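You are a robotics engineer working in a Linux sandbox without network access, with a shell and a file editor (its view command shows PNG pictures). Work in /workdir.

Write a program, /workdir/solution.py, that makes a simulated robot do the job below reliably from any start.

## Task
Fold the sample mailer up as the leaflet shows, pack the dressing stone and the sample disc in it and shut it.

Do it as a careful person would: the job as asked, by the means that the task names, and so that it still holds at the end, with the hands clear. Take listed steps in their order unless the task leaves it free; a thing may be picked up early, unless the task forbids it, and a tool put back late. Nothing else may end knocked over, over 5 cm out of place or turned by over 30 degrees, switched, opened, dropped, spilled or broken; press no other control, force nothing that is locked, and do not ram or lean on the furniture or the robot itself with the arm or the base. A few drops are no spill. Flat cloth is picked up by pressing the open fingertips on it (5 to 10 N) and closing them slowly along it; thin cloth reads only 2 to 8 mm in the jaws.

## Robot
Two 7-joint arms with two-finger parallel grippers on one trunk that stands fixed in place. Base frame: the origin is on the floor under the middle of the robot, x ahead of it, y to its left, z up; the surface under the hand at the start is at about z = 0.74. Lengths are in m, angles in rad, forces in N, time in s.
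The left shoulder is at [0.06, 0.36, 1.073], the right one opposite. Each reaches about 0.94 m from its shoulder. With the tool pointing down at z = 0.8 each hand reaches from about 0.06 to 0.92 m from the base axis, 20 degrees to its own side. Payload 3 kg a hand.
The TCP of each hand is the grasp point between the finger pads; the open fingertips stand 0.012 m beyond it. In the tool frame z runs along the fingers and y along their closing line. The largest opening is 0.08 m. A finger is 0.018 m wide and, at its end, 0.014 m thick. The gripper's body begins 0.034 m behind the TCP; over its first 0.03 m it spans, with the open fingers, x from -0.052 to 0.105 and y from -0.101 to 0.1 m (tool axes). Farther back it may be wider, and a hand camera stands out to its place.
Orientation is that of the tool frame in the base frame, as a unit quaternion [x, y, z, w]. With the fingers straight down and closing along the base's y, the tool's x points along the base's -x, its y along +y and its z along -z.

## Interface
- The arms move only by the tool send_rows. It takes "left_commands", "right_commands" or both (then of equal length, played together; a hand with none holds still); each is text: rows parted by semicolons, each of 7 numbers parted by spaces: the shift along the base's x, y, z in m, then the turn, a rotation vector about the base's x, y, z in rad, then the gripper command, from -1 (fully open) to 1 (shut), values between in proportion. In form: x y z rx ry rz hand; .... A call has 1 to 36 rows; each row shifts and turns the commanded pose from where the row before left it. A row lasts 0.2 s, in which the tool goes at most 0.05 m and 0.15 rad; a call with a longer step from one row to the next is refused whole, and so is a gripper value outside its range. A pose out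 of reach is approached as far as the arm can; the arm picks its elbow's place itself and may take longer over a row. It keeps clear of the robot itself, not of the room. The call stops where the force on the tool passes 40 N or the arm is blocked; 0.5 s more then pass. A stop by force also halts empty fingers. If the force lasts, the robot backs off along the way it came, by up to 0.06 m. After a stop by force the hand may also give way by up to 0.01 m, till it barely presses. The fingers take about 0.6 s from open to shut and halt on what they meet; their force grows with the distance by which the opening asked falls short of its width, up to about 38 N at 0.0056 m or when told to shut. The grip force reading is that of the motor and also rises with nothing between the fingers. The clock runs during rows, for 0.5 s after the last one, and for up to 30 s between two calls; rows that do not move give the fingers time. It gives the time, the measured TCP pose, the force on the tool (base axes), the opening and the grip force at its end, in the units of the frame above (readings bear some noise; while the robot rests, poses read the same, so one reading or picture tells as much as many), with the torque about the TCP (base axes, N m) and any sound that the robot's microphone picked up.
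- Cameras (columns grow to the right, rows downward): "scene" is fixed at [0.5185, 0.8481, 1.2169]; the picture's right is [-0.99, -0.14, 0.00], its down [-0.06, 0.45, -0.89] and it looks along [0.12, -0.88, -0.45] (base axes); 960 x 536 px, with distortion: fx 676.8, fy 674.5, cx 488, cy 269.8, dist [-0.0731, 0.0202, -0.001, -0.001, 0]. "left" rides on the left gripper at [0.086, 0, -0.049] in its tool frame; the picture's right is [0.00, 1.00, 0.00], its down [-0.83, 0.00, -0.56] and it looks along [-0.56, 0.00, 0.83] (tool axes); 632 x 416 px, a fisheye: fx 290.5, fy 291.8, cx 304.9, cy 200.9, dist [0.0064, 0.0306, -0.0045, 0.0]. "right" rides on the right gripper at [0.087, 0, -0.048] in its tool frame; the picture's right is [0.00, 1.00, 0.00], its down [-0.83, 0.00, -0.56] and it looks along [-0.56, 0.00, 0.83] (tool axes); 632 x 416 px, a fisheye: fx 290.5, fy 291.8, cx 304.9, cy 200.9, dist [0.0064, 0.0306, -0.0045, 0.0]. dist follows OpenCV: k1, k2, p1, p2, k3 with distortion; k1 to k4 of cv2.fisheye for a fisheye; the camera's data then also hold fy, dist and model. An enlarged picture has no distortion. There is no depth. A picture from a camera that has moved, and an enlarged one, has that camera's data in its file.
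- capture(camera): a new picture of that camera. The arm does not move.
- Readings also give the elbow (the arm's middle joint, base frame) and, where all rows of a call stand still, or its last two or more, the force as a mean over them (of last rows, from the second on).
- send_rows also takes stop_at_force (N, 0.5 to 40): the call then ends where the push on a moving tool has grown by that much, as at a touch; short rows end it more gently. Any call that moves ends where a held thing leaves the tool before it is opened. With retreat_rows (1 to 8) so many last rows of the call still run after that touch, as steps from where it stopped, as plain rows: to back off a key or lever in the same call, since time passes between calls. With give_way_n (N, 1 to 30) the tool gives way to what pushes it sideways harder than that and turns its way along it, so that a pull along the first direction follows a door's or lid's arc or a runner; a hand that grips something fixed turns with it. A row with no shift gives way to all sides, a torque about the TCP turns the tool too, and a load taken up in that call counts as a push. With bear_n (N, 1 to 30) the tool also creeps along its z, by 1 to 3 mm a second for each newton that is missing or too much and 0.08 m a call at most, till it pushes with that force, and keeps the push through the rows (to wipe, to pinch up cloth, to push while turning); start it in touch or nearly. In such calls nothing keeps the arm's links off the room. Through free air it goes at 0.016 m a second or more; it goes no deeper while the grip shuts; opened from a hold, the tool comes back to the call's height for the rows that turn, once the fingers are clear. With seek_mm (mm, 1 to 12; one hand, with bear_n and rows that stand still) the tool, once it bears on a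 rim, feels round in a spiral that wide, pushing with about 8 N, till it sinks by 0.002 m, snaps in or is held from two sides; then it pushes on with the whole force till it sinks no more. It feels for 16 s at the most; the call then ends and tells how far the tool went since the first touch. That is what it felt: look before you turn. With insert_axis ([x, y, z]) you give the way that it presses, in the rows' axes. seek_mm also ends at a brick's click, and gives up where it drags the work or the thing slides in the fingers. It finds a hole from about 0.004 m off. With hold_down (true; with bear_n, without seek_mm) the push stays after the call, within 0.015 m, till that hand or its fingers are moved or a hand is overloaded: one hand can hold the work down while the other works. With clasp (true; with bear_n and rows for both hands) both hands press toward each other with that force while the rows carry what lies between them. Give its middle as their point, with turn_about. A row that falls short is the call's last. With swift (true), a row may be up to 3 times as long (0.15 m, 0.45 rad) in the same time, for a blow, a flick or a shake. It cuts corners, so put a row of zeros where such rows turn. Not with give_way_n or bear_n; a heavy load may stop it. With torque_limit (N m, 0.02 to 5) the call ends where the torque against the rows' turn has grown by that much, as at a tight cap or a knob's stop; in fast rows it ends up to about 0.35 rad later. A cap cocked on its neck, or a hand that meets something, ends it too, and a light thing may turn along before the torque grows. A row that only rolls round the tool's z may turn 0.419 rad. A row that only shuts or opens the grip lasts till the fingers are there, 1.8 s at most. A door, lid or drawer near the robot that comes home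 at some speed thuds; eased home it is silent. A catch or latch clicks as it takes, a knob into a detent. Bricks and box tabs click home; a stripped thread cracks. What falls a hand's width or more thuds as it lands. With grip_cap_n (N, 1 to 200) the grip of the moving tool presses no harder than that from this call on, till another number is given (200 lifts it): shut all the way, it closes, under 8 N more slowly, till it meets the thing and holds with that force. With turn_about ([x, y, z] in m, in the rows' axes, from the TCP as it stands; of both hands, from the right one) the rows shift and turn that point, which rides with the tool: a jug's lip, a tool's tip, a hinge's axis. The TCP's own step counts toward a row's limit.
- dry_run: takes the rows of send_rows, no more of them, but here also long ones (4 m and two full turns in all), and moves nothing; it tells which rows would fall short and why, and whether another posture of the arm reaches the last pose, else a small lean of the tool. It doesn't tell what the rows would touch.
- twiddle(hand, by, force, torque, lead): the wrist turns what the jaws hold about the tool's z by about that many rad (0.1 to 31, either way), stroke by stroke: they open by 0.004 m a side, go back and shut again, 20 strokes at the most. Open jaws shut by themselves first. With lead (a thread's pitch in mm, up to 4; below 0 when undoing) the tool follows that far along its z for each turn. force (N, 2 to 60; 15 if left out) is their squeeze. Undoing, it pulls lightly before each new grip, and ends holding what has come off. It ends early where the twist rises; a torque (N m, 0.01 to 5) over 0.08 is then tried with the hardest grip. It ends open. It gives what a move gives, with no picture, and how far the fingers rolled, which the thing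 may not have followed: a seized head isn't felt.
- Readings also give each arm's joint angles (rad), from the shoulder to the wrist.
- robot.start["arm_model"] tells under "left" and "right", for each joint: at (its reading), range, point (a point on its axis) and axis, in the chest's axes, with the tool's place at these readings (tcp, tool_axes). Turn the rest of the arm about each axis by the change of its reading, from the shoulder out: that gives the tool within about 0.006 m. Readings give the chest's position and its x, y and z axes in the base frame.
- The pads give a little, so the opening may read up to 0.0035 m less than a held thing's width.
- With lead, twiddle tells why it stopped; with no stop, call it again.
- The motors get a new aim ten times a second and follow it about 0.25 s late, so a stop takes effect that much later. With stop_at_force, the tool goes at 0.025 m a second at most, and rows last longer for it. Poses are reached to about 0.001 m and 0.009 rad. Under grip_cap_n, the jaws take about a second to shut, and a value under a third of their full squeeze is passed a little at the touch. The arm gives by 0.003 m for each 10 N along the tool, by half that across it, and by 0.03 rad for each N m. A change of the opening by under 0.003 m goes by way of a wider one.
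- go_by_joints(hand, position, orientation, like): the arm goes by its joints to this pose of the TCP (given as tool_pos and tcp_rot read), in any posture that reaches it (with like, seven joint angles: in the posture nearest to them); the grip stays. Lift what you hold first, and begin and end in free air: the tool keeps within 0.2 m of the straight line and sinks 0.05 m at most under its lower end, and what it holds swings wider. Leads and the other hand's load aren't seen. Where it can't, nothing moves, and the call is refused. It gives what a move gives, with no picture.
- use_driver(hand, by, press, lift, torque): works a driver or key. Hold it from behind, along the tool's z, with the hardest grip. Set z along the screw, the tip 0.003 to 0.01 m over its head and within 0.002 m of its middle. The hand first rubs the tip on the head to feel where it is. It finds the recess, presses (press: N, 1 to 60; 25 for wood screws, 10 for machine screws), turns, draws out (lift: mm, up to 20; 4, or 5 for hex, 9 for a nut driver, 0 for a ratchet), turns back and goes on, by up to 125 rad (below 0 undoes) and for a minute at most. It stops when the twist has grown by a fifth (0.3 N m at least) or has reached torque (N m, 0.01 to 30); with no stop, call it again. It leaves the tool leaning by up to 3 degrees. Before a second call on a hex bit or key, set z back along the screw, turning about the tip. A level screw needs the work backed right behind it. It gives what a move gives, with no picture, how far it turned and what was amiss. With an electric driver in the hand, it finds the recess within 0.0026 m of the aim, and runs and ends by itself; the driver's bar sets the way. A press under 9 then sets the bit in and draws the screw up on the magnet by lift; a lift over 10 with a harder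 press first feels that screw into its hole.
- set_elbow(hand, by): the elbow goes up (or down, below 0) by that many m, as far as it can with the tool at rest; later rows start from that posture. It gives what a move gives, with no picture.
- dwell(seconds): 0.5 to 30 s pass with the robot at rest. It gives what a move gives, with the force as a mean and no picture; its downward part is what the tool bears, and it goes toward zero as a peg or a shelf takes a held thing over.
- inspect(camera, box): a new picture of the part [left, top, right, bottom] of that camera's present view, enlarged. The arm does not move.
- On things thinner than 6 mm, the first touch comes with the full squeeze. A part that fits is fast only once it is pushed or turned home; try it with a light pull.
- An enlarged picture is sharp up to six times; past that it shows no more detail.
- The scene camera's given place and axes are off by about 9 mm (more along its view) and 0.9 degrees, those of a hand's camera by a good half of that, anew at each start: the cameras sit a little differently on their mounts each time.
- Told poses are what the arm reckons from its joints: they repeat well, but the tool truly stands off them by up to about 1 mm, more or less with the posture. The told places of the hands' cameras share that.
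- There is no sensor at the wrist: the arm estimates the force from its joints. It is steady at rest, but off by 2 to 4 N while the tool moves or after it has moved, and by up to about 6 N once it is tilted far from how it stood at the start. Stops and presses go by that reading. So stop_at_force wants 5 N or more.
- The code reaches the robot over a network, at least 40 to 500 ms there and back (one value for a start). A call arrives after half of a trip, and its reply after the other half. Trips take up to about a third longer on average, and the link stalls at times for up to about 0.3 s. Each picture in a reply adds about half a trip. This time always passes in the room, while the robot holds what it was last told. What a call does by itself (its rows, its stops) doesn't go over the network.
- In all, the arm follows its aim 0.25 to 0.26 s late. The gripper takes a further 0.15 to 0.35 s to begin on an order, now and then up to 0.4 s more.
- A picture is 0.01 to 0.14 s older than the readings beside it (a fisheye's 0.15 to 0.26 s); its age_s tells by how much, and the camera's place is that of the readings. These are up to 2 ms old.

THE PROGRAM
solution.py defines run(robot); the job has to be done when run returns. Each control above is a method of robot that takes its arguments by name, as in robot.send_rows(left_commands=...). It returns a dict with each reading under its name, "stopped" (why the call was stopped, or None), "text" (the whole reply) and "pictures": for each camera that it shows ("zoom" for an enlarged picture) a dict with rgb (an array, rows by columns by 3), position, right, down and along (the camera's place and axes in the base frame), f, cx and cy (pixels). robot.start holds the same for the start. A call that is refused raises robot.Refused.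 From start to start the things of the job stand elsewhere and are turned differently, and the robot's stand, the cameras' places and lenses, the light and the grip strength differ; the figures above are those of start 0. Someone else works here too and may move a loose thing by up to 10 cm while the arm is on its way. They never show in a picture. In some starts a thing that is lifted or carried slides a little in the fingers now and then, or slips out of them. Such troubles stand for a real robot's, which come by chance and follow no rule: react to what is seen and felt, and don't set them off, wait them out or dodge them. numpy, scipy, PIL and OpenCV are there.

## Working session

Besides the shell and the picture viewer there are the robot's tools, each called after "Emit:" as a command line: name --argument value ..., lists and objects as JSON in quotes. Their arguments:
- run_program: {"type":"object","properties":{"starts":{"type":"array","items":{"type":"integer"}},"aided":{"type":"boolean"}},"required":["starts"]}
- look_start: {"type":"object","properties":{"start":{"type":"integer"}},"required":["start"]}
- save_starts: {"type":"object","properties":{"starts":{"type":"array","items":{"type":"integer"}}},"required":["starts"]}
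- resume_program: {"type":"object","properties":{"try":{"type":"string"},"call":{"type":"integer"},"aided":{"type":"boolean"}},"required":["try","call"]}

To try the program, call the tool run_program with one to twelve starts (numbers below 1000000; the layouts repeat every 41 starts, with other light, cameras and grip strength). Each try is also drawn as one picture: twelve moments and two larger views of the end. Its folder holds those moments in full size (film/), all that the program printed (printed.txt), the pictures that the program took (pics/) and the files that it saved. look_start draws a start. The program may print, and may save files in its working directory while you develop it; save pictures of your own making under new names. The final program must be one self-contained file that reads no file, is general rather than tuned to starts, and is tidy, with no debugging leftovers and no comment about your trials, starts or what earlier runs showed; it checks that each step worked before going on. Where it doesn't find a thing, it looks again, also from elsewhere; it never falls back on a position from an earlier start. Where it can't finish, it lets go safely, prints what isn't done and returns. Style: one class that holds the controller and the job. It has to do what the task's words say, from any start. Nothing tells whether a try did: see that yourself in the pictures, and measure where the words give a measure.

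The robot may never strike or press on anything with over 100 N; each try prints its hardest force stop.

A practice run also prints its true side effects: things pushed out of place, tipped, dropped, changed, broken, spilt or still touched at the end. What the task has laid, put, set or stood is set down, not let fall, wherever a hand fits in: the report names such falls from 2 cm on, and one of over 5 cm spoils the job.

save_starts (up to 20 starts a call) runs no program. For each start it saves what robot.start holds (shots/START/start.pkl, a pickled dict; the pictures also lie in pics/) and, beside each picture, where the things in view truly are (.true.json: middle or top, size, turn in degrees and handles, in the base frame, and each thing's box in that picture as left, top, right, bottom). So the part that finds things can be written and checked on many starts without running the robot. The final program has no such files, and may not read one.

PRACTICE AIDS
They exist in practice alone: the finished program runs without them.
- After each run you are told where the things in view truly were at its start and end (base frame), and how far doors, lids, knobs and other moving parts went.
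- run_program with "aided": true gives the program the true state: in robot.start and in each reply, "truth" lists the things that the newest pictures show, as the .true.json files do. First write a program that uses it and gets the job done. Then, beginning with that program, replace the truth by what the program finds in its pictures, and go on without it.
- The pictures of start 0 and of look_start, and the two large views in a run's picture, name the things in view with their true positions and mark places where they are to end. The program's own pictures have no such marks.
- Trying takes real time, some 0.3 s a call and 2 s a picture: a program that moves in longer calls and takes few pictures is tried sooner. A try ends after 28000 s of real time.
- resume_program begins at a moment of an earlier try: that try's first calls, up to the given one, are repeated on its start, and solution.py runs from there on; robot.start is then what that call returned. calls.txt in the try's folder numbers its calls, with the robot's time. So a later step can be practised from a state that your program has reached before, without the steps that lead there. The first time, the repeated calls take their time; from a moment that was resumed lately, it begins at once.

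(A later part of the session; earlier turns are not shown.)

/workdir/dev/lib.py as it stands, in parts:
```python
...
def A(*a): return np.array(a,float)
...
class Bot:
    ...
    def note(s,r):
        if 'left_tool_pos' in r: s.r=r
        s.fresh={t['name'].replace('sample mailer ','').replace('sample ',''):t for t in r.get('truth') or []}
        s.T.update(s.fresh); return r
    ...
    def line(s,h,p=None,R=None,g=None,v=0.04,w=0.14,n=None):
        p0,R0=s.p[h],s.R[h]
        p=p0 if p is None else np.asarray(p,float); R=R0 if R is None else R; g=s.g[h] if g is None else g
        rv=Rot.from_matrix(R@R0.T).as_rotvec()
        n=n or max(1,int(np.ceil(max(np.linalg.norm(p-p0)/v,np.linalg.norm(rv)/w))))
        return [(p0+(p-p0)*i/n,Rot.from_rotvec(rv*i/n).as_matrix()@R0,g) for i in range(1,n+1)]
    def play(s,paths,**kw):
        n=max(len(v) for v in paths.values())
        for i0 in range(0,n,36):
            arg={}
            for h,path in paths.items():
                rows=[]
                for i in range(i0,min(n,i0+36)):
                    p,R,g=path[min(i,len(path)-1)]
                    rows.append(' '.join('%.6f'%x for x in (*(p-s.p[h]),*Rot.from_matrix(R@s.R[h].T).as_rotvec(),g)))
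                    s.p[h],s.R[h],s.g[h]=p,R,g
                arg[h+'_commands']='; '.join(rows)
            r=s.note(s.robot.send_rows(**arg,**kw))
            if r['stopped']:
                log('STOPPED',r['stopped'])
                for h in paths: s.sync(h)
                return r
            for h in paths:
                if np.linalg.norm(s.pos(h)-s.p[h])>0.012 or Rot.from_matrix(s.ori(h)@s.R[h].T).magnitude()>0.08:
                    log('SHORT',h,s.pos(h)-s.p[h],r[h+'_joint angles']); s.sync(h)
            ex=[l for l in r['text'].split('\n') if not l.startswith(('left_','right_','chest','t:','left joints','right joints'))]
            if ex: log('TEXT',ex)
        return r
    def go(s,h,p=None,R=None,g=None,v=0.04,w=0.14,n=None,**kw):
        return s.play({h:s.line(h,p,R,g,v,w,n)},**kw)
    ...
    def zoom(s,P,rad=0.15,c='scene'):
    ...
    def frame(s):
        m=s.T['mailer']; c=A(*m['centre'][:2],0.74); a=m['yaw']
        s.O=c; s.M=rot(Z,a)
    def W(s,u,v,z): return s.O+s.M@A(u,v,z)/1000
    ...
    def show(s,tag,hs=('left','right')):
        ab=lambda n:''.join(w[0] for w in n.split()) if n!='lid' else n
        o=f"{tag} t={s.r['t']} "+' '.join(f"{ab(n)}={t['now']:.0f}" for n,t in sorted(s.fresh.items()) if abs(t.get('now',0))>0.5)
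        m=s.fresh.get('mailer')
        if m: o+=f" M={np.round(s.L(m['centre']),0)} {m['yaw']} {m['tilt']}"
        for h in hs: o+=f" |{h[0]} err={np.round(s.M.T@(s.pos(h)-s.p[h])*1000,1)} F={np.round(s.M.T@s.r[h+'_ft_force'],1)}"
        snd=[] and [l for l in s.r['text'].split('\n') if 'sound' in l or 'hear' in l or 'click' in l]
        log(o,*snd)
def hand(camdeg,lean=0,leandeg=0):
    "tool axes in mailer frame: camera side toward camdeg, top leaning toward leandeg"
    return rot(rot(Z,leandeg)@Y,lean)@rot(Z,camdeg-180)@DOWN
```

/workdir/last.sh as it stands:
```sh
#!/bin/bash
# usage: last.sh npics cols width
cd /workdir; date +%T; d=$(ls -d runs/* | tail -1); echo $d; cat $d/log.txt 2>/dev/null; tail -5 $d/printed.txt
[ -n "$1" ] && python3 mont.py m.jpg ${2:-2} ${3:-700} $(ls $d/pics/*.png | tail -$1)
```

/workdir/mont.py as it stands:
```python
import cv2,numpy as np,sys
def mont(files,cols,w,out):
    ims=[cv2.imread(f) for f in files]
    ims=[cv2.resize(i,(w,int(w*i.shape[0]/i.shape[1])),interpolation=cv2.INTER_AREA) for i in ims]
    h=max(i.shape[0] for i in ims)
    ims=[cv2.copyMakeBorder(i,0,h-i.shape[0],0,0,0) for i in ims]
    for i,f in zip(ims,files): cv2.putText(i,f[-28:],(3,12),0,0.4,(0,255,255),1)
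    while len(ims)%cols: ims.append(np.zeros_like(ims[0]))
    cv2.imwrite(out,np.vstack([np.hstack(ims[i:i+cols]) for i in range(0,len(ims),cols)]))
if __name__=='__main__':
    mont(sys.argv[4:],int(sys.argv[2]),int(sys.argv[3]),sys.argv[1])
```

View /workdir/m.jpg

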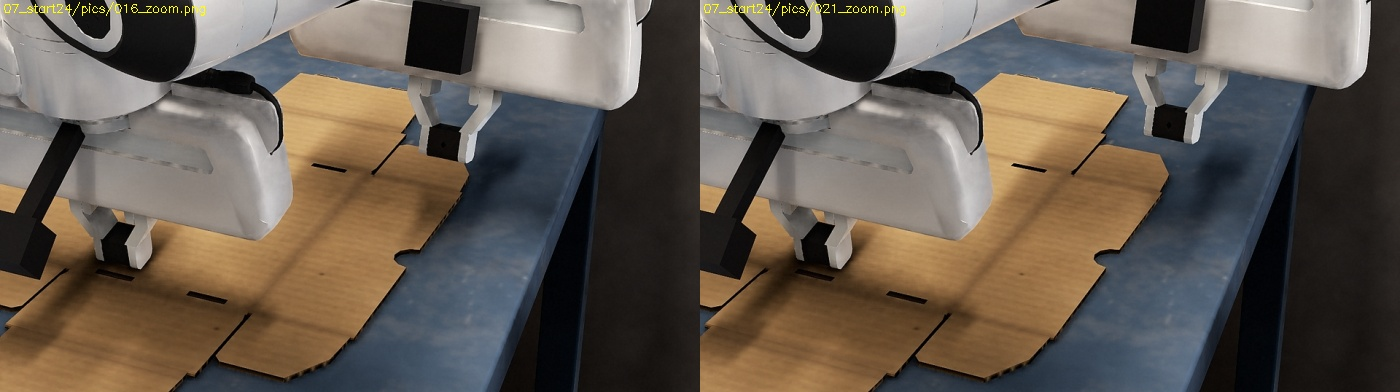

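```bash
cd /workdir; sed -i "s/'left joints','right joints'))/'left joints','right joints','stops so'))/" dev/lib.py; cat > dev/e2.py <<'E'
def run(robot):
    b=Bot(robot); b.frame(); M=b.M
    def pose(P,R,pt,g=1): return (b.W(*(A(*P)-R@A(*pt))),M@R,g)
    RL=hand(180,10,180); RR=hand(0,15,0)
    ptL=(7,0,12)
    sg=np.sign(RR[1,1]); ptR=(7,sg*13.5,12)
    b.play({'left':b.line('left',*pose((-70,35,50),RL,ptL)),'right':b.line('right',*pose((60,-122,50),RR,ptR))})
    b.play({'left':b.line('left',*pose((-70,35,7),RL,ptL),v=0.01),'right':b.line('right',*pose((60,-122,5),RR,ptR),v=0.01)})
    b.play({'left':b.line('left',*pose((-70,35,-1.5),RL,ptL),v=0.001),'right':b.line('right',*pose((60,-122,1.7),RR,ptR),v=0.001)}); b.show('down')
    for v in (-116,-114,-112.5):
        b.go('right',*pose((60,v,1.7),RR,ptR),v=0.0015); b.show('v%g'%v)
    def arc(a,r=58.5): return pose((60,-54-r*np.cos(a*D)-1.5*np.sin(a*D),1.7-min(a,30)/10+r*np.sin(a*D)),RR,ptR)
    for a in (5,10,20,30,45):
        b.go('right',*arc(a),v=0.003); b.show('a%g'%a)
    b.zoom(b.W(0,-50,30),0.2)
    b.go('right',*arc(45,80),v=0.005); b.show('rel')
    b.note(robot.dwell(seconds=3)); b.show('dw')
    b.zoom(b.W(0,-50,30),0.2)
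E
cat dev/lib.py dev/e2.py > solution.py
```

```text
(no output)
```

Emit:
run_program --starts '[24]' --aided true

```text
start 24: the program ran to its end; ended at 27 s after 15 calls; force stops 0; side effects: sample box is still touched; picture: runs/008_start24/film.png
truly, at the start (base frame, m): sample mailer middle [0.516, -0.016, 0.741], turned -95.0 degrees; dressing stone middle [0.44, -0.402, 0.748], turned -46.0 degrees; sample mailer inside top [0.52, -0.016, 0.743], turned -95.0 degrees; sample disc middle [0.586, 0.316, 0.748], turned -138.0 degrees; sample mailer right inner wall middle [0.498, -0.206, 0.741], turned to 0.0 degrees (shut 90.0, open 0.0); sample mailer right wall top middle [0.501, -0.173, 0.741], turned to 0.0 degrees (shut 90.0, open 0.0); sample mailer right outer wall middle [0.504, -0.14, 0.741], turned to -0.0 degrees (shut 90.0, open 0.0); sample mailer right back ear middle [0.588, -0.137, 0.741], turned to 0.0 degrees (shut 90.0, open 0.0); sample mailer right front ear middle [0.422, -0.122, 0.741], turned to -0.0 degrees (shut 90.0, open 0.0); sample mailer left inner wall middle [0.533, 0.174, 0.741], turned to 0.0 degrees (shut 90.0, open 0.0); sample mailer right lid wing middle [0.673, -0.135, 0.741], turned to 0.0 degrees (shut 90.0, open 0.0); sample mailer left wall top middle [0.53, 0.141, 0.741], turned to 0.0 degrees (shut 90.0, open 0.0); sample mailer left outer wall middle [0.527, 0.107, 0.741], turned to -0.0 degrees (shut 90.0, open 0.0); sample mailer back wall middle [0.6, -0.024, 0.741], turned to -0.0 degrees (shut 90.0, open 0.0); sample mailer left back ear middle [0.609, 0.089, 0.741], turned to 0.0 degrees (shut 90.0, open 0.0); sample mailer front wall middle [0.432, -0.008, 0.741],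 turned to 0.0 degrees (shut 90.0, open 0.0)
truly, at the end (base frame, m): sample mailer middle [0.518, -0.017, 0.741], turned -95.0 degrees; sample mailer inside top [0.522, -0.017, 0.743], turned -95.0 degrees; sample disc middle [0.586, 0.316, 0.748], turned -138.0 degrees; sample mailer left outer wall middle [0.528, 0.107, 0.742], turned to 0.0 degrees (shut 90.0, open 0.0); sample mailer left back ear middle [0.61, 0.089, 0.742], turned to 0.0 degrees (shut 90.0, open 0.0); sample mailer back wall middle [0.602, -0.024, 0.741], turned to 0.0 degrees (shut 90.0, open 0.0); sample mailer front wall middle [0.434, -0.01, 0.742], turned to 0.9 degrees (shut 90.0, open 0.0); sample mailer right front ear middle [0.425, -0.123, 0.742], turned to 0.0 degrees (shut 90.0, open 0.0); sample mailer left wall top middle [0.531, 0.14, 0.742], turned to -0.0 degrees (shut 90.0, open 0.0); sample mailer left front ear middle [0.445, 0.104, 0.742], turned to 0.0 degrees (shut 90.0, open 0.0); sample mailer left inner wall middle [0.534, 0.174, 0.742], turned to -0.0 degrees (shut 90.0, open 0.0); sample mailer left lid wing middle [0.694, 0.073, 0.741], turned to 0.0 degrees (shut 90.0, open 0.0); sample mailer lid middle [0.684, -0.031, 0.742], turned to -0.0 degrees (shut 90.0, open 0.0); sample mailer right outer wall middle [0.507, -0.14, 0.742], turned to -0.0 degrees (shut 90.0, open 0.0); sample mailer right wall top middle [0.504, -0.174, 0.742], turned to -0.0 degrees (shut 90.0, open 0.0); sample mailer right back ear middle [0.591, -0.137, 0.742], turned to 0.0 degrees (shut 90.0, open 0.0)
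truly, parts that move: sample mailer right inner wall turns from 90 (shut) to 0 (open) degrees: 0 at the start, 0 to 0 on the way, 0 at the end; sample mailer right wall top turns from 90 (shut) to 0 (open) degrees: 0 at the start, 0 to 0 on the way, -0 at the end; sample mailer right outer wall turns from 90 (shut) to 0 (open) degrees: -0 at the start, -0 to -0 on the way, -0 at the end; sample mailer right back ear turns from 90 (shut) to 0 (open) degrees: 0 at the start, 0 to 0 on the way, 0 at the end; sample mailer right front ear turns from 90 (shut) to 0 (open) degrees: -0 at the start, -0 to -0 on the way, 0 at the end; sample mailer left inner wall turns from 90 (shut) to 0 (open) degrees: 0 at the start, 0 to 0 on the way, -0 at the end; sample mailer right lid wing turns from 90 (shut) to 0 (open) degrees: 0 at the start, 0 to 0 on the way, 0 at the end; sample mailer left wall top turns from 90 (shut) to 0 (open) degrees: 0 at the start, 0 to 0 on the way, -0 at the end
```

```bash
/workdir/last.sh 2
```

```text
14:27:50
runs/008_start24
down t=7.7  M=[1. 0. 1.] -95.0 0 |l err=[0.2 1.  5.6] F=[ 0.9 -3.7  9.7] |r err=[-0.7  0.3  0.9] F=[-1.7  1.   1.5]
v-116 t=9.3  M=[1. 0. 1.] -95.0 0 |l err=[0.2 1.  5.6] F=[ 0.7 -3.7  9.3] |r err=[-0.9 -0.4  1.2] F=[-0.8  0.2  0.7]
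v-114 t=10.6  M=[1. 0. 1.] -95.0 0 |l err=[0.3 1.1 5.6] F=[ 1.2 -3.7  8.9] |r err=[-0.2 -0.2  0.5] F=[-0.4 -1.5  0.8]
v-112.5 t=11.8  M=[1. 1. 1.] -95.0 0 |l err=[0.1 1.4 5.5] F=[ 1.9 -2.4  8.1] |r err=[ 0.1 -0.3  0.6] F=[ 0.5 -1.2  0.7]
a5 t=13.1 fw=1 M=[1. 2. 1.] -95.0 0 |l err=[0.1 1.4 5.5] F=[ 2.1 -1.9  7.1] |r err=[-0.3 -0.2  0.8] F=[-1.4  0.4 -0.6]
a10 t=14.3 fw=1 M=[1. 2. 1.] -95.0 0 |l err=[0.1 1.4 5.5] F=[ 2.  -1.4  7.1] |r err=[-0.7 -0.1  1.1] F=[-0.9  0.7 -0.7]
a20 t=16.0 fw=1 M=[1. 2. 1.] -95.0 0 |l err=[0.1 1.4 5.5] F=[ 1.9 -2.3  8.2] |r err=[-0.1 -0.1  1.1] F=[-1.5  0.9 -0.4]
a30 t=17.7 fw=1 M=[1. 2. 1.] -95.0 0 |l err=[0.1 1.4 5.5] F=[ 1.6 -2.   8.4] |r err=[-0.3 -0.3  0.9] F=[-1.8 -0.1 -1.3]
a45 t=19.7 fw=1 M=[1. 2. 1.] -95.0 0 |l err=[0.1 1.4 5.5] F=[ 2.  -1.2  8.2] |r err=[ 0.4 -0.1  0.9] F=[-2.2  1.  -1. ]
rel t=22.1 fw=1 M=[1. 2. 1.] -95.0 0 |l err=[0.2 1.4 5.5] F=[ 1.5 -0.9  7.8] |r err=[-0.1 -0.   0.3] F=[-1.8  1.5 -0.3]
dw t=26.0 fw=1 M=[1. 2. 1.] -95.0 0 |l err=[0.2 1.4 5.5] F=[ 1.5 -1.   7.9] |r err=[-0.1 -0.   0.2] F=[-1.8  1.5 -0.2]
```

View /workdir/m.jpg

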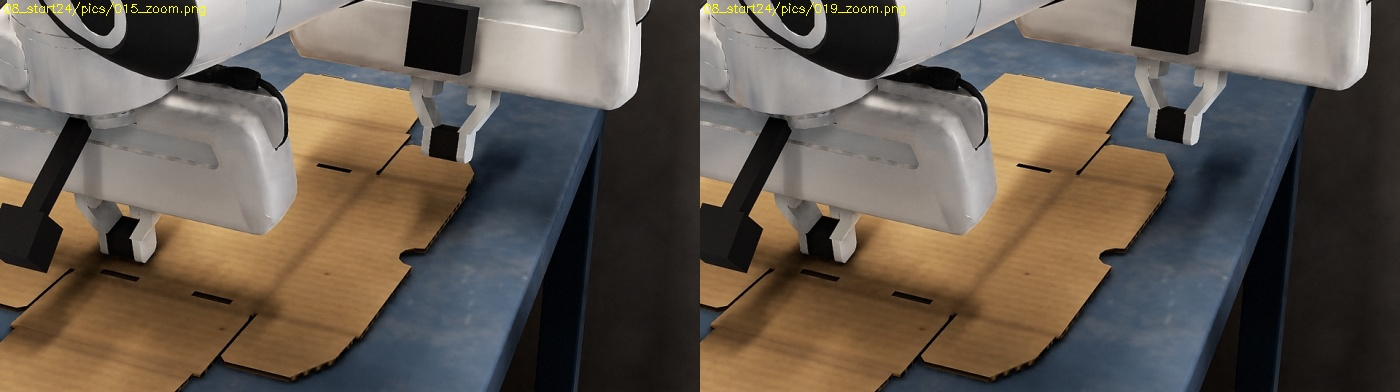

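```bash
cd /workdir; cat > dev/e2.py <<'E'
def run(robot):
    b=Bot(robot); b.frame(); M=b.M
    def pose(P,R,pt,g=1): return (b.W(*(A(*P)-R@A(*pt))),M@R,g)
    RL=hand(180,10,180); RR=hand(0,15,0)
    ptL=(7,0,12)
    sg=np.sign(RR[1,1]); ptR=(7,sg*13.5,12)
    b.play({'left':b.line('left',*pose((-60,30,50),RL,ptL,-1)),'right':b.line('right',*pose((45,-122,50),RR,ptR))})
    b.play({'left':b.line('left',*pose((-60,30,7),RL,ptL,-1),v=0.01),'right':b.line('right',*pose((45,-122,5),RR,ptR),v=0.01)})
    b.play({'left':b.line('left',*pose((-60,30,-6),RL,ptL,-1),v=0.001),'right':b.line('right',*pose((45,-122,1.),RR,ptR),v=0.001)}); b.show('down')
    for v in (-114,-111,-108):
        b.go('right',*pose((45,v,1.),RR,ptR),v=0.0015); b.show('v%g'%v)
    def arc(a,r=54): return pose((45,-54-r*np.cos(a*D)-1.5*np.sin(a*D),1.-min(a,30)/10+r*np.sin(a*D)),RR,ptR)
    for a in (5,10,20,30,45):
        b.go('right',*arc(a),v=0.003); b.show('a%g'%a)
    b.zoom(b.W(0,-50,30),0.2)
    b.go('right',*arc(45,80),v=0.005); b.show('rel')
    b.note(robot.dwell(seconds=3)); b.show('dw')
    if b.T['front wall']['now']>12:
        b.go('right',*pose((45,-130,60),RR,ptR)); b.go('right',*pose((45,-130,5),RR,ptR),v=0.02)
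        b.go('right',*pose((45,-105,8),RR,ptR),v=0.005);b.show('p')
        for v,z in((-95,25),(-70,35),(-56,35),(-45,35)):
            b.go('right',*pose((45,v,z),RR,ptR),v=0.005);b.show('p%d'%v)
            b.go('right',*pose((45,v-30,z-5),RR,ptR),v=0.005);b.show('back')
    b.zoom(b.W(0,-50,30),0.2)
E
cat dev/lib.py dev/e2.py > solution.py
```

```text
(no output)
```

Emit:
run_program --starts '[24]' --aided true

```text
start 24: the program ran to its end; ended at 51 s after 26 calls; force stops 0; side effects: sample box is still touched; sample box back is still touched; picture: runs/009_start24/film.png
truly, at the start (base frame, m): sample mailer middle [0.516, -0.016, 0.741], turned -95.0 degrees; dressing stone middle [0.44, -0.402, 0.748], turned -46.0 degrees; sample mailer inside top [0.52, -0.016, 0.743], turned -95.0 degrees; sample disc middle [0.586, 0.316, 0.748], turned -138.0 degrees; sample mailer right inner wall middle [0.498, -0.206, 0.741], turned to 0.0 degrees (shut 90.0, open 0.0); sample mailer right wall top middle [0.501, -0.173, 0.741], turned to 0.0 degrees (shut 90.0, open 0.0); sample mailer right outer wall middle [0.504, -0.14, 0.741], turned to -0.0 degrees (shut 90.0, open 0.0); sample mailer right back ear middle [0.588, -0.137, 0.741], turned to 0.0 degrees (shut 90.0, open 0.0); sample mailer right front ear middle [0.422, -0.122, 0.741], turned to -0.0 degrees (shut 90.0, open 0.0); sample mailer left inner wall middle [0.533, 0.174, 0.741], turned to 0.0 degrees (shut 90.0, open 0.0); sample mailer right lid wing middle [0.673, -0.135, 0.741], turned to 0.0 degrees (shut 90.0, open 0.0); sample mailer left wall top middle [0.53, 0.141, 0.741], turned to 0.0 degrees (shut 90.0, open 0.0); sample mailer left outer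 wall middle [0.527, 0.107, 0.741], turned to -0.0 degrees (shut 90.0, open 0.0); sample mailer back wall middle [0.6, -0.024, 0.741], turned to -0.0 degrees (shut 90.0, open 0.0); sample mailer left back ear middle [0.609, 0.089, 0.741], turned to 0.0 degrees (shut 90.0, open 0.0); sample mailer front wall middle [0.432, -0.008, 0.741], turned to 0.0 degrees (shut 90.0, open 0.0)
truly, at the end (base frame, m): sample mailer middle [0.52, -0.017, 0.741], turned -94.0 degrees; sample mailer inside top [0.524, -0.017, 0.743], turned -94.0 degrees; sample disc middle [0.586, 0.316, 0.748], turned -138.0 degrees; sample mailer front wall middle [0.437, -0.011, 0.749], turned to 13.8 degrees (shut 90.0, open 0.0); sample mailer left outer wall middle [0.53, 0.107, 0.742], turned to 0.0 degrees (shut 90.0, open 0.0); sample mailer back wall middle [0.605, -0.023, 0.741], turned to 0.0 degrees (shut 90.0, open 0.0); sample mailer left back ear middle [0.612, 0.09, 0.742], turned to 0.1 degrees (shut 90.0, open 0.0); sample mailer right front ear middle [0.43, -0.124, 0.748], turned to -0.0 degrees (shut 90.0, open 0.0); sample mailer left wall top middle [0.532, 0.14, 0.742], turned to -0.0 degrees (shut 90.0, open 0.0); sample mailer left front ear middle [0.447, 0.102, 0.748], turned to 0.0 degrees (shut 90.0, open 0.0); sample mailer right outer wall middle [0.511, -0.141, 0.742], turned to 0.0 degrees (shut 90.0, open 0.0); sample mailer left inner wall middle [0.535, 0.173, 0.742], turned to -0.0 degrees (shut 90.0, open 0.0); sample mailer left lid wing middle [0.695, 0.075, 0.742], turned to 0.0 degrees (shut 90.0, open 0.0); sample mailer lid middle [0.687, -0.029, 0.741], turned to 0.0 degrees (shut 90.0, open 0.0); sample mailer right wall top middle [0.509, -0.175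, 0.742], turned to -0.0 degrees (shut 90.0, open 0.0); sample mailer right back ear middle [0.595, -0.137, 0.742], turned to 0.0 degrees (shut 90.0, open 0.0)
truly, parts that move: sample mailer right inner wall turns from 90 (shut) to 0 (open) degrees: 0 at the start, 0 to 0 on the way, 0 at the end; sample mailer right wall top turns from 90 (shut) to 0 (open) degrees: 0 at the start, 0 to 0 on the way, -0 at the end; sample mailer right outer wall turns from 90 (shut) to 0 (open) degrees: -0 at the start, -0 to -0 on the way, 0 at the end; sample mailer right back ear turns from 90 (shut) to 0 (open) degrees: 0 at the start, 0 to 0 on the way, 0 at the end; sample mailer right front ear turns from 90 (shut) to 0 (open) degrees: -0 at the start, -0 to -0 on the way, -0 at the end; sample mailer left inner wall turns from 90 (shut) to 0 (open) degrees: 0 at the start, 0 to 0 on the way, -0 at the end; sample mailer right lid wing turns from 90 (shut) to 0 (open) degrees: 0 at the start, 0 to 0 on the way, 0 at the end; sample mailer left wall top turns from 90 (shut) to 0 (open) degrees: 0 at the start, 0 to 0 on the way, -0 at the end
```

```bash
/workdir/last.sh 2
```

```text
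14:31:19
runs/009_start24
down t=8.5  M=[0. 0. 1.] -95.0 0 |l err=[-0.5  0.6  9.9] F=[-1.2 -7.6 21. ] |r err=[ 0.1 -0.2  1.1] F=[-2.1  1.1  1.5]
v-114 t=10.6  M=[0. 0. 1.] -95.0 0 |l err=[-0.4  0.7  9.9] F=[-1.1 -7.6 20.6] |r err=[ 0.1 -1.1  0.8] F=[-1.3  0.2  1. ]
v-111 t=11.8  M=[1. 1. 1.] -95.0 0 |l err=[0.1 1.3 9.9] F=[-0.1 -5.7 19.4] |r err=[ 0.6 -2.6  0.8] F=[ 1. -4.  2.]
v-108 t=13.2  M=[1. 2. 1.] -95.0 0 |l err=[-0.4  2.4  9.7] F=[-0.3 -3.9 17.8] |r err=[ 0.9 -3.7  1. ] F=[ 2.1 -6.8  1.9]
a5 t=14.4 fw=2 M=[1. 3. 1.] -95.0 0 |l err=[-0.5  2.8  9.7] F=[-0.3 -2.2 18. ] |r err=[ 1.2 -3.1 -0.7] F=[ 0.5 -5.1 -1. ]
a10 t=15.7 fw=7 M=[1. 3. 1.] -95.0 0 |l err=[-0.5  2.9  9.7] F=[-0.2 -2.4 18.2] |r err=[ 1.  -3.1 -0.3] F=[ 2.  -4.1 -1.6]
a20 t=17.1 fw=14 M=[1. 3. 1.] -95.0 0 |l err=[-0.3  3.   9.7] F=[-0.  -1.9 18.1] |r err=[ 1.1 -3.5 -1.1] F=[ 1.5 -5.8 -3.9]
a30 t=18.6 fw=22 M=[1. 3. 1.] -95.0 0 |l err=[-0.4  3.5  9.7] F=[ 0.4 -1.3 18.1] |r err=[ 1.4 -3.9 -0.6] F=[ 3.  -8.3 -2.9]
a45 t=20.4 fw=34 M=[1. 4. 1.] -95.0 0 |l err=[-0.6  3.7  9.8] F=[ 0.7  0.6 17.9] |r err=[ 1.  -4.8 -0.6] F=[ 3.6 -9.5  0.2]
rel t=22.9 fw=12 M=[1. 4. 1.] -95.0 0 |l err=[-0.6  3.7  9.8] F=[ 0.9  1.5 16.8] |r err=[-0.2 -1.   0. ] F=[-2.5  0.8 -0.5]
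dw t=26.8 fw=12 M=[1. 4. 1.] -95.0 0 |l err=[-0.6  3.7  9.8] F=[ 0.9  0.8 18. ] |r err=[-0.4 -1.1  0. ] F=[-2.5  0.7 -0.7]
p t=31.2 fw=13 M=[1. 4. 1.] -95.0 0 |l err=[-0.5  3.7  9.8] F=[ 0.4 -0.1 18.7] |r err=[-0.2 -3.2  0.7] F=[-3.9 -4.6  0.3]
p-95 t=32.9 fw=29 M=[1. 5. 1.] -94.0 0 |l err=[-0.4  4.1  9.9] F=[ 0.5  1.2 17.5] |r err=[ 0.9 -5.  -0.2] F=[ 2.5 -9.2  4.1]
back t=35.2 fw=14 M=[1. 5. 1.] -94.0 0 |l err=[-0.4  4.1  9.8] F=[ 1.8  1.7 16.5] |r err=[-0.4 -0.7  0.5] F=[-0.3  1.5  1. ]
p-70 t=38.5 fw=14 M=[1. 5. 1.] -94.0 0 |l err=[-0.3  4.   9.8] F=[ 0.8  0.8 17.5] |r err=[-0.1 -1.  -0. ] F=[-1.6 -0.4 -0.1]
back t=40.7 fw=14 M=[1. 4. 1.] -94.0 0 |l err=[-0.3  4.   9.8] F=[ 1.1  1.5 17. ] |r err=[-0.7 -0.7 -0.1] F=[-0.2  0.9 -0.8]
p-56 t=43.4 fw=14 M=[1. 4. 1.] -94.0 0 |l err=[-0.3  4.   9.8] F=[ 0.3  0.2 18.5] |r err=[-0.6 -0.9  0.5] F=[-0.1 -0.5  1.9]
back t=45.7 fw=14 M=[1. 4. 1.] -94.0 0 |l err=[-0.3  3.9  9.8] F=[ 0.4  0.8 17.5] |r err=[-0.6 -0.9  0.3] F=[-1.   1.4  1.1]
p-45 t=48.4 fw=14 M=[1. 4. 1.] -94.0 0 |l err=[-0.3  3.9  9.8] F=[-0.1  0.9 16.8] |r err=[-0.4 -0.9  1.4] F=[-0.7 -0.6  0.3]
back t=50.7 fw=14 M=[1. 4. 1.] -94.0 0 |l err=[-0.3  3.9  9.8] F=[-0.   0.4 16.7] |r err=[-1.3 -1.3  1.3] F=[-1.6  0.4  0.2]
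```

View /workdir/m.jpg

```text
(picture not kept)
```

```bash
cd /workdir; cat > dev/e2.py <<'E'
def run(robot):
    b=Bot(robot); b.frame(); M=b.M
    def pose(P,R,pt,g=1): return (b.W(*(A(*P)-R@A(*pt))),M@R,g)
    RL=hand(180,18,90); RR=hand(0,15,0)
    ptL=(0,np.sign(RL[1,1])*13.5,12)
    sg=np.sign(RR[1,1]); ptR=(7,sg*13.5,12)
    b.play({'left':b.line('left',*pose((-60,48,50),RL,ptL)),'right':b.line('right',*pose((45,-122,50),RR,ptR))})
    b.play({'left':b.line('left',*pose((-60,48,7),RL,ptL),v=0.01),'right':b.line('right',*pose((45,-122,5),RR,ptR),v=0.01)})
    b.go('left',*pose((-60,30,7),hand(180,10,180),(7,0,12),-1))
    b.play({'left':b.line('left',*pose((-60,30,-6),hand(180,10,180),(7,0,12),-1),v=0.0015),'right':b.line('right',*pose((45,-122,1.),RR,ptR),v=0.001)}); b.show('down')
    b.go('right',*pose((45,-108,1.),RR,ptR),v=0.002)
    def arc(a,r=54): return pose((45,-54-r*np.cos(a*D)-1.5*np.sin(a*D),1.+r*np.sin(a*D)),RR,ptR)
    b.play({'right':[arc(a,54+min(a,40)/20) for a in range(3,76,3)]}); b.show('a75')
    b.go('right',*pose((45,-120,45),RR,ptR),v=0.005); b.show('rel')
    b.go('left',*pose((-60,30,20),hand(180,10,180),(7,0,12),1)); b.go('left',*pose((-60,48,7),RL,ptL));b.go('left',*pose((-60,48,-5),RL,ptL),v=0.0015); b.show('re')
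    b.go('right',*pose((45,-120,15),RR,ptR),v=0.02)
    for v,z in((-65,30),(-52,35),(-40,35),(-25,35),(-15,25),(-10,12)):
        b.go('right',*pose((45,-75,25),RR,ptR),v=0.008)
        b.go('right',*pose((45,v,z),RR,ptR),v=0.005);b.show('p%d'%v)
        b.go('right',*pose((45,-50,40),RR,ptR),v=0.005) if v>-50 else 0
        b.go('right',*pose((45,-105,25),RR,ptR),v=0.008);b.show('back')
    b.note(robot.dwell(seconds=15)); b.show('dw')
    b.zoom(b.W(0,-50,30),0.2)
E
cat dev/lib.py dev/e2.py > solution.py
```

```text
(no output)
```

Emit:
run_program --starts '[24]' --aided true

```text
start 24: the program ran to its end; ended at 94 s after 35 calls; force stops 0; side effects: sample box is still touched; picture: runs/010_start24/film.png
truly, at the start (base frame, m): sample mailer middle [0.516, -0.016, 0.741], turned -95.0 degrees; dressing stone middle [0.44, -0.402, 0.748], turned -46.0 degrees; sample mailer inside top [0.52, -0.016, 0.743], turned -95.0 degrees; sample disc middle [0.586, 0.316, 0.748], turned -138.0 degrees; sample mailer right inner wall middle [0.498, -0.206, 0.741], turned to 0.0 degrees (shut 90.0, open 0.0); sample mailer right wall top middle [0.501, -0.173, 0.741], turned to 0.0 degrees (shut 90.0, open 0.0); sample mailer right outer wall middle [0.504, -0.14, 0.741], turned to -0.0 degrees (shut 90.0, open 0.0); sample mailer right back ear middle [0.588, -0.137, 0.741], turned to 0.0 degrees (shut 90.0, open 0.0); sample mailer right front ear middle [0.422, -0.122, 0.741], turned to -0.0 degrees (shut 90.0, open 0.0); sample mailer left inner wall middle [0.533, 0.174, 0.741], turned to 0.0 degrees (shut 90.0, open 0.0); sample mailer right lid wing middle [0.673, -0.135, 0.741], turned to 0.0 degrees (shut 90.0, open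 0.0); sample mailer left wall top middle [0.53, 0.141, 0.741], turned to 0.0 degrees (shut 90.0, open 0.0); sample mailer left outer wall middle [0.527, 0.107, 0.741], turned to -0.0 degrees (shut 90.0, open 0.0); sample mailer back wall middle [0.6, -0.024, 0.741], turned to -0.0 degrees (shut 90.0, open 0.0); sample mailer left back ear middle [0.609, 0.089, 0.741], turned to 0.0 degrees (shut 90.0, open 0.0); sample mailer front wall middle [0.432, -0.008, 0.741], turned to 0.0 degrees (shut 90.0, open 0.0)
truly, at the end (base frame, m): sample mailer middle [0.524, -0.017, 0.741], turned -96.0 degrees; sample mailer inside top [0.528, -0.018, 0.743], turned -96.0 degrees; sample disc middle [0.586, 0.316, 0.748], turned -138.0 degrees; sample mailer front wall middle [0.44, -0.008, 0.742], turned to 0.4 degrees (shut 90.0, open 0.0); sample mailer left outer wall middle [0.538, 0.106, 0.742], turned to 0.0 degrees (shut 90.0, open 0.0); sample mailer left back ear middle [0.619, 0.086, 0.742], turned to 0.1 degrees (shut 90.0, open 0.0); sample mailer back wall middle [0.608, -0.027, 0.741], turned to 0.0 degrees (shut 90.0, open 0.0); sample mailer right front ear middle [0.428, -0.121, 0.742], turned to -0.0 degrees (shut 90.0, open 0.0); sample mailer left wall top middle [0.541, 0.139, 0.742], turned to -0.0 degrees (shut 90.0, open 0.0); sample mailer left front ear middle [0.454, 0.105, 0.742], turned to 0.0 degrees (shut 90.0, open 0.0); sample mailer left inner wall middle [0.545, 0.173, 0.742], turned to -0.0 degrees (shut 90.0, open 0.0); sample mailer left lid wing middle [0.702, 0.067, 0.742], turned to 0.0 degrees (shut 90.0, open 0.0); sample mailer lid middle [0.69, -0.036, 0.742], turned to -0.0 degrees (shut 90.0, open 0.0); sample mailer right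 outer wall middle [0.51, -0.141, 0.742], turned to 0.0 degrees (shut 90.0, open 0.0); sample mailer right wall top middle [0.506, -0.174, 0.742], turned to -0.0 degrees (shut 90.0, open 0.0); sample mailer right back ear middle [0.593, -0.14, 0.742], turned to 0.0 degrees (shut 90.0, open 0.0)
truly, parts that move: sample mailer right inner wall turns from 90 (shut) to 0 (open) degrees: 0 at the start, 0 to 0 on the way, 0 at the end; sample mailer right wall top turns from 90 (shut) to 0 (open) degrees: 0 at the start, 0 to 0 on the way, -0 at the end; sample mailer right outer wall turns from 90 (shut) to 0 (open) degrees: -0 at the start, -0 to -0 on the way, 0 at the end; sample mailer right back ear turns from 90 (shut) to 0 (open) degrees: 0 at the start, 0 to 0 on the way, 0 at the end; sample mailer right front ear turns from 90 (shut) to 0 (open) degrees: -0 at the start, -0 to -0 on the way, -0 at the end; sample mailer left inner wall turns from 90 (shut) to 0 (open) degrees: 0 at the start, 0 to 0 on the way, -0 at the end; sample mailer right lid wing turns from 90 (shut) to 0 (open) degrees: 0 at the start, 0 to 0 on the way, 0 at the end; sample mailer left wall top turns from 90 (shut) to 0 (open) degrees: 0 at the start, 0 to 0 on the way, -0 at the end
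```

```bash
/workdir/last.sh 1 1
```

```text
14:38:01
runs/010_start24
down t=9.6  M=[0. 7. 1.] -96.0 0 |l err=[0.5 0.5 9.7] F=[-0.8 -8.5 18.8] |r err=[ 0.3 -0.4  0.9] F=[-1.7  0.3  0.6]
a75 t=17.9  M=[0. 7. 1.] -96.0 0 |l err=[0.7 1.  9.7] F=[ 1.  -4.5 17.6] |r err=[ 0.9 -1.   0.3] F=[-2.4 -0.6 -0.3]
rel t=21.0  M=[0. 7. 1.] -96.0 0 |l err=[0.7 1.  9.7] F=[ 1.  -3.6 17.6] |r err=[ 0.7 -0.3  0.6] F=[-0.7  0.4  0. ]
re t=26.8  M=[0. 7. 1.] -96.0 0 |l err=[0.7 0.6 6.8] F=[ 1.3 -4.9 14.7] |r err=[ 0.5 -0.3  0.6] F=[-1.   0.3 -0.4]
p-65 t=31.5  M=[0. 7. 1.] -96.0 0 |l err=[0.8 0.7 6.9] F=[ 0.5 -4.8 15.1] |r err=[ 0.2 -0.1  1.4] F=[-2.3 -0.   0.4]
back t=33.6  M=[0. 7. 1.] -96.0 0 |l err=[0.8 0.8 7. ] F=[ 1.4 -4.9 12.3] |r err=[1.2 0.7 1.5] F=[-2.8  0.9  1.4]
p-52 t=37.3  M=[0. 7. 1.] -96.0 0 |l err=[0.8 0.9 7. ] F=[ 1.  -3.8 12.3] |r err=[0.4 0.1 1.2] F=[-0.6 -0.5  1.3]
back t=39.5  M=[0. 7. 1.] -96.0 0 |l err=[0.9 0.9 7. ] F=[ 1.2 -3.4 12.3] |r err=[0.5 1.1 1.7] F=[-1.2  1.1 -0.8]
p-40 t=43.8  M=[0. 7. 1.] -96.0 0 |l err=[0.9 1.  7.1] F=[ 2.2 -2.9 10.5] |r err=[1.1 1.4 1.1] F=[-0.9 -0.1  1.6]
back t=47.8  M=[0. 7. 1.] -96.0 0 |l err=[0.9 1.1 7.1] F=[ 0.9 -3.4 10.4] |r err=[0.4 1.6 1.6] F=[-0.3  0.9  0.9]
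p-25 t=52.5  M=[0. 8. 1.] -96.0 0 |l err=[1.  1.1 7. ] F=[ 0.5 -3.3  8.6] |r err=[0.8 1.6 0.7] F=[-0.5  1.   1.2]
back t=57.0  M=[0. 8. 1.] -96.0 0 |l err=[1.  1.2 7. ] F=[ 1.3 -2.9 11. ] |r err=[0.4 1.3 0.8] F=[-0.8  0.5  0.2]
p-15 t=62.0  M=[0. 8. 1.] -96.0 0 |l err=[1.  1.2 7.1] F=[ 0.6 -3.9  9.4] |r err=[0.9 1.5 0.9] F=[-1.6 -0.1  1. ]
back t=67.1  M=[0. 8. 1.] -96.0 0 |l err=[1.1 1.3 7.1] F=[ 0.8 -2.8 11.3] |r err=[1.1 1.9 1.3] F=[-2.2  0.5  1. ]
p-10 t=72.5  M=[0. 8. 1.] -96.0 0 |l err=[1.1 1.3 7. ] F=[ 2.2 -1.8 10.4] |r err=[1.  1.8 0.9] F=[-1.   0.5  0.1]
back t=77.8  M=[0. 8. 1.] -96.0 0 |l err=[1.1 1.4 7.1] F=[ 2.5 -2.8 10.4] |r err=[1.3 1.6 0.4] F=[-1.6  1.5  1.1]
dw t=93.6  M=[0. 8. 1.] -96.0 0 |l err=[1.1 1.4 7.1] F=[ 2.9 -2.7 10.1] |r err=[1.2 1.8 0.6] F=[-1.8  1.   1. ]
```

View /workdir/m.jpg

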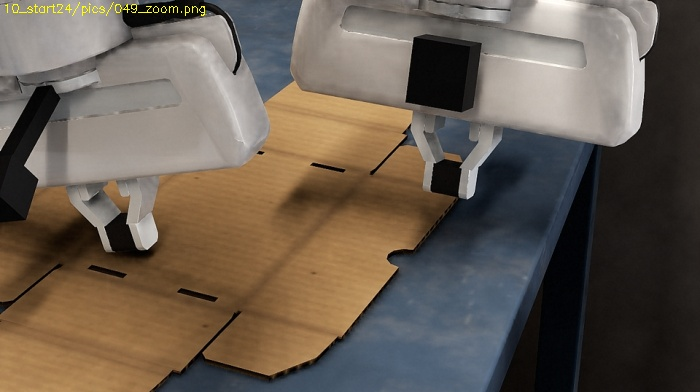

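```bash
cd /workdir; python3 - <<'E'
s=open('dev/lib.py').read()
s=s.replace("""                    rows.append(' '.join('%.6f'%x for x in (*(p-s.p[h]),*Rot.from_matrix(R@s.R[h].T).as_rotvec(),g)))
                    s.p[h],s.R[h],s.g[h]=p,R,g
""","""                    dp=np.round(p-s.p[h],4)
                    rows.append(' '.join('%.6f'%x for x in (*dp,*Rot.from_matrix(R@s.R[h].T).as_rotvec(),g)))
                    s.p[h],s.R[h],s.g[h]=s.p[h]+dp,R,g
""")
open('dev/lib.py','w').write(s)
s=open('dev/e2.py').read()
s=s.replace("pose((-60,48,50),RL,ptL)","pose((-60,30,50),hand(180,10,180),(7,0,12),-1)").replace("b.line('left',*pose((-60,48,7),RL,ptL)","b.line('left',*pose((-60,30,7),hand(180,10,180),(7,0,12),-1)").replace("    b.go('left',*pose((-60,30,7),hand(180,10,180),(7,0,12),-1))\n","")
s=s.replace("b.go('left',*pose((-60,30,20),hand(180,10,180),(7,0,12),1));","assert b.T['front wall']['now']>20\n    b.go('left',*pose((-60,30,30),hand(180,10,180),(7,0,12),-1));b.go('left',g=1);")
open('dev/e2.py','w').write(s)
E
cat dev/lib.py dev/e2.py > solution.py
```

```text
(no output)
```

Emit:
run_program --starts '[24]' --aided true

```text
start 24: the program crashed; ended at 19 s after 6 calls; force stops 1, the hardest at 40 N; side effects: sample box is still touched; sample box back is still touched; picture: runs/011_start24/film.png
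truly, at the start (base frame, m): sample mailer middle [0.516, -0.016, 0.741], turned -95.0 degrees; dressing stone middle [0.44, -0.402, 0.748], turned -46.0 degrees; sample mailer inside top [0.52, -0.016, 0.743], turned -95.0 degrees; sample disc middle [0.586, 0.316, 0.748], turned -138.0 degrees; sample mailer right inner wall middle [0.498, -0.206, 0.741], turned to 0.0 degrees (shut 90.0, open 0.0); sample mailer right wall top middle [0.501, -0.173, 0.741], turned to 0.0 degrees (shut 90.0, open 0.0); sample mailer right outer wall middle [0.504, -0.14, 0.741], turned to -0.0 degrees (shut 90.0, open 0.0); sample mailer right back ear middle [0.588, -0.137, 0.741], turned to 0.0 degrees (shut 90.0, open 0.0); sample mailer right front ear middle [0.422, -0.122, 0.741], turned to -0.0 degrees (shut 90.0, open 0.0); sample mailer left inner wall middle [0.533, 0.174, 0.741], turned to 0.0 degrees (shut 90.0, open 0.0); sample mailer right lid wing middle [0.673, -0.135, 0.741], turned to 0.0 degrees (shut 90.0, open 0.0); sample mailer left wall top middle [0.53, 0.141, 0.741], turned to 0.0 degrees (shut 90.0, open 0.0); sample mailer left outer wall middle [0.527, 0.107, 0.741], turned to -0.0 degrees (shut 90.0, open 0.0); sample mailer back wall middle [0.6, -0.024, 0.741], turned to -0.0 degrees (shut 90.0, open 0.0); sample mailer left back ear middle [0.609, 0.089, 0.741], turned to 0.0 degrees (shut 90.0, open 0.0); sample mailer front wall middle [0.432, -0.008, 0.741], turned to 0.0 degrees (shut 90.0, open 0.0)
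truly, at the end (base frame, m): sample mailer middle [0.521, -0.016, 0.741], turned -94.0 degrees; sample mailer inside top [0.525, -0.016, 0.743], turned -94.0 degrees; sample disc middle [0.586, 0.316, 0.748], turned -138.0 degrees; sample mailer left outer wall middle [0.53, 0.108, 0.742], turned to 0.1 degrees (shut 90.0, open 0.0); sample mailer back wall middle [0.605, -0.022, 0.741], turned to -0.0 degrees (shut 90.0, open 0.0); sample mailer left back ear middle [0.612, 0.091, 0.742], turned to 0.1 degrees (shut 90.0, open 0.0); sample mailer front wall middle [0.437, -0.01, 0.742], turned to 1.2 degrees (shut 90.0, open 0.0); sample mailer left wall top middle [0.533, 0.142, 0.742], turned to -0.0 degrees (shut 90.0, open 0.0); sample mailer right front ear middle [0.429, -0.123, 0.742], turned to 0.0 degrees (shut 90.0, open 0.0); sample mailer left front ear middle [0.446, 0.104, 0.742], turned to 0.0 degrees (shut 90.0, open 0.0); sample mailer left inner wall middle [0.535, 0.175, 0.742], turned to -0.0 degrees (shut 90.0, open 0.0); sample mailer left lid wing middle [0.696, 0.076, 0.742], turned to 0.0 degrees (shut 90.0, open 0.0); sample mailer lid middle [0.688, -0.028, 0.741], turned to 0.0 degrees (shut 90.0, open 0.0); sample mailer right outer wall middle [0.512, -0.14, 0.742], turned to 0.0 degrees (shut 90.0, open 0.0); sample mailer right back ear middle [0.595, -0.135, 0.742], turned to 0.0 degrees (shut 90.0, open 0.0); sample mailer right wall top middle [0.509, -0.173, 0.742], turned to -0.0 degrees (shut 90.0, open 0.0)
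truly, parts that move: sample mailer right inner wall turns from 90 (shut) to 0 (open) degrees: 0 at the start, 0 to 0 on the way, 0 at the end; sample mailer right wall top turns from 90 (shut) to 0 (open) degrees: 0 at the start, 0 to 0 on the way, -0 at the end; sample mailer right outer wall turns from 90 (shut) to 0 (open) degrees: -0 at the start, -0 to -0 on the way, 0 at the end; sample mailer right back ear turns from 90 (shut) to 0 (open) degrees: 0 at the start, 0 to 0 on the way, 0 at the end; sample mailer right front ear turns from 90 (shut) to 0 (open) degrees: -0 at the start, -0 to -0 on the way, 0 at the end; sample mailer left inner wall turns from 90 (shut) to 0 (open) degrees: 0 at the start, 0 to 0 on the way, -0 at the end; sample mailer right lid wing turns from 90 (shut) to 0 (open) degrees: 0 at the start, 0 to 0 on the way, 0 at the end; sample mailer left wall top turns from 90 (shut) to 0 (open) degrees: 0 at the start, 0 to 0 on the way, -0 at the end
Traceback (most recent call last):
  File "solution.py", line 109, in run
    assert b.T['front wall']['now']>20
           ^^^^^^^^^^^^^^^^^^^^^^^^^^^
AssertionError
```

```bash
/workdir/last.sh 1 1
```

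```text
14:39:02
runs/011_start24
down t=7.8  M=[0. 0. 1.] -95.0 0 |l err=[0.3 0.6 9.9] F=[ 0.2 -7.6 21.2] |r err=[-0.3 -0.2  0.5] F=[-2.   0.6  1.9]
STOPPED stopped in row 8 (left hand): the force on the tool passed its limit at 40 N (the readings are from after the stop); the commanded pose is now the measured one
a75 t=16.2 fw=1 M=[-0.  5.  1.] -94.0 0 |l err=[-0.2  2.3 10.1] F=[ 2.3 -0.3  0.1] |r err=[-0.6  0.1  0.1] F=[-1.8 -0.2  0.1]
rel t=19.2 fw=1 M=[-0.  5.  1.] -94.0 0 |l err=[-0.1  2.3 10.1] F=[ 2.2  0.3 -0.5] |r err=[-0.1 -0.4  0.4] F=[-1.5  1.4 -0.5]
  File "solution.py", line 109, in run
    assert b.T['front wall']['now']>20
           ^^^^^^^^^^^^^^^^^^^^^^^^^^^
AssertionError
```

View /workdir/m.jpg

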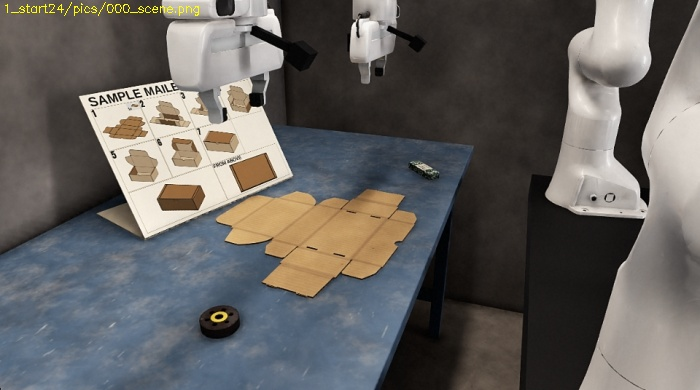

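```bash
cd /workdir; python3 - <<'E'
s=open('dev/e2.py').read()
s=s.replace("(-60,30,-6)","(-60,30,-4)").replace("ptR),v=0.002)","ptR),v=0.001); b.show('pre')").replace("b.play({'right':[arc(a,54+min(a,40)/20) for a in range(3,76,3)]}); b.show('a75')","for a0 in (0,20,40):\n        b.play({'right':[arc(a,54+min(a,40)/20) for a in range(a0+2,a0+21,2)]}); b.show('a%d'%(a0+20))").replace(">20",">15").replace("(45,-120,15),RR,ptR),v=0.02)","(45,-120,4),RR,ptR),v=0.01); b.go('right',*pose((45,-100,6),RR,ptR),v=0.003); b.show('u')").replace("v=0.008)\n","v=0.004)\n").replace("v=0.005);b.show('p","v=0.003);b.show('p").replace("seconds=15","seconds=10").replace("(-52,35),(-40,35)","(-48,35)").replace(",(-10,12)","")
open('dev/e2.py','w').write(s)
E
cat dev/lib.py dev/e2.py > solution.py
```

```text
(no output)
```

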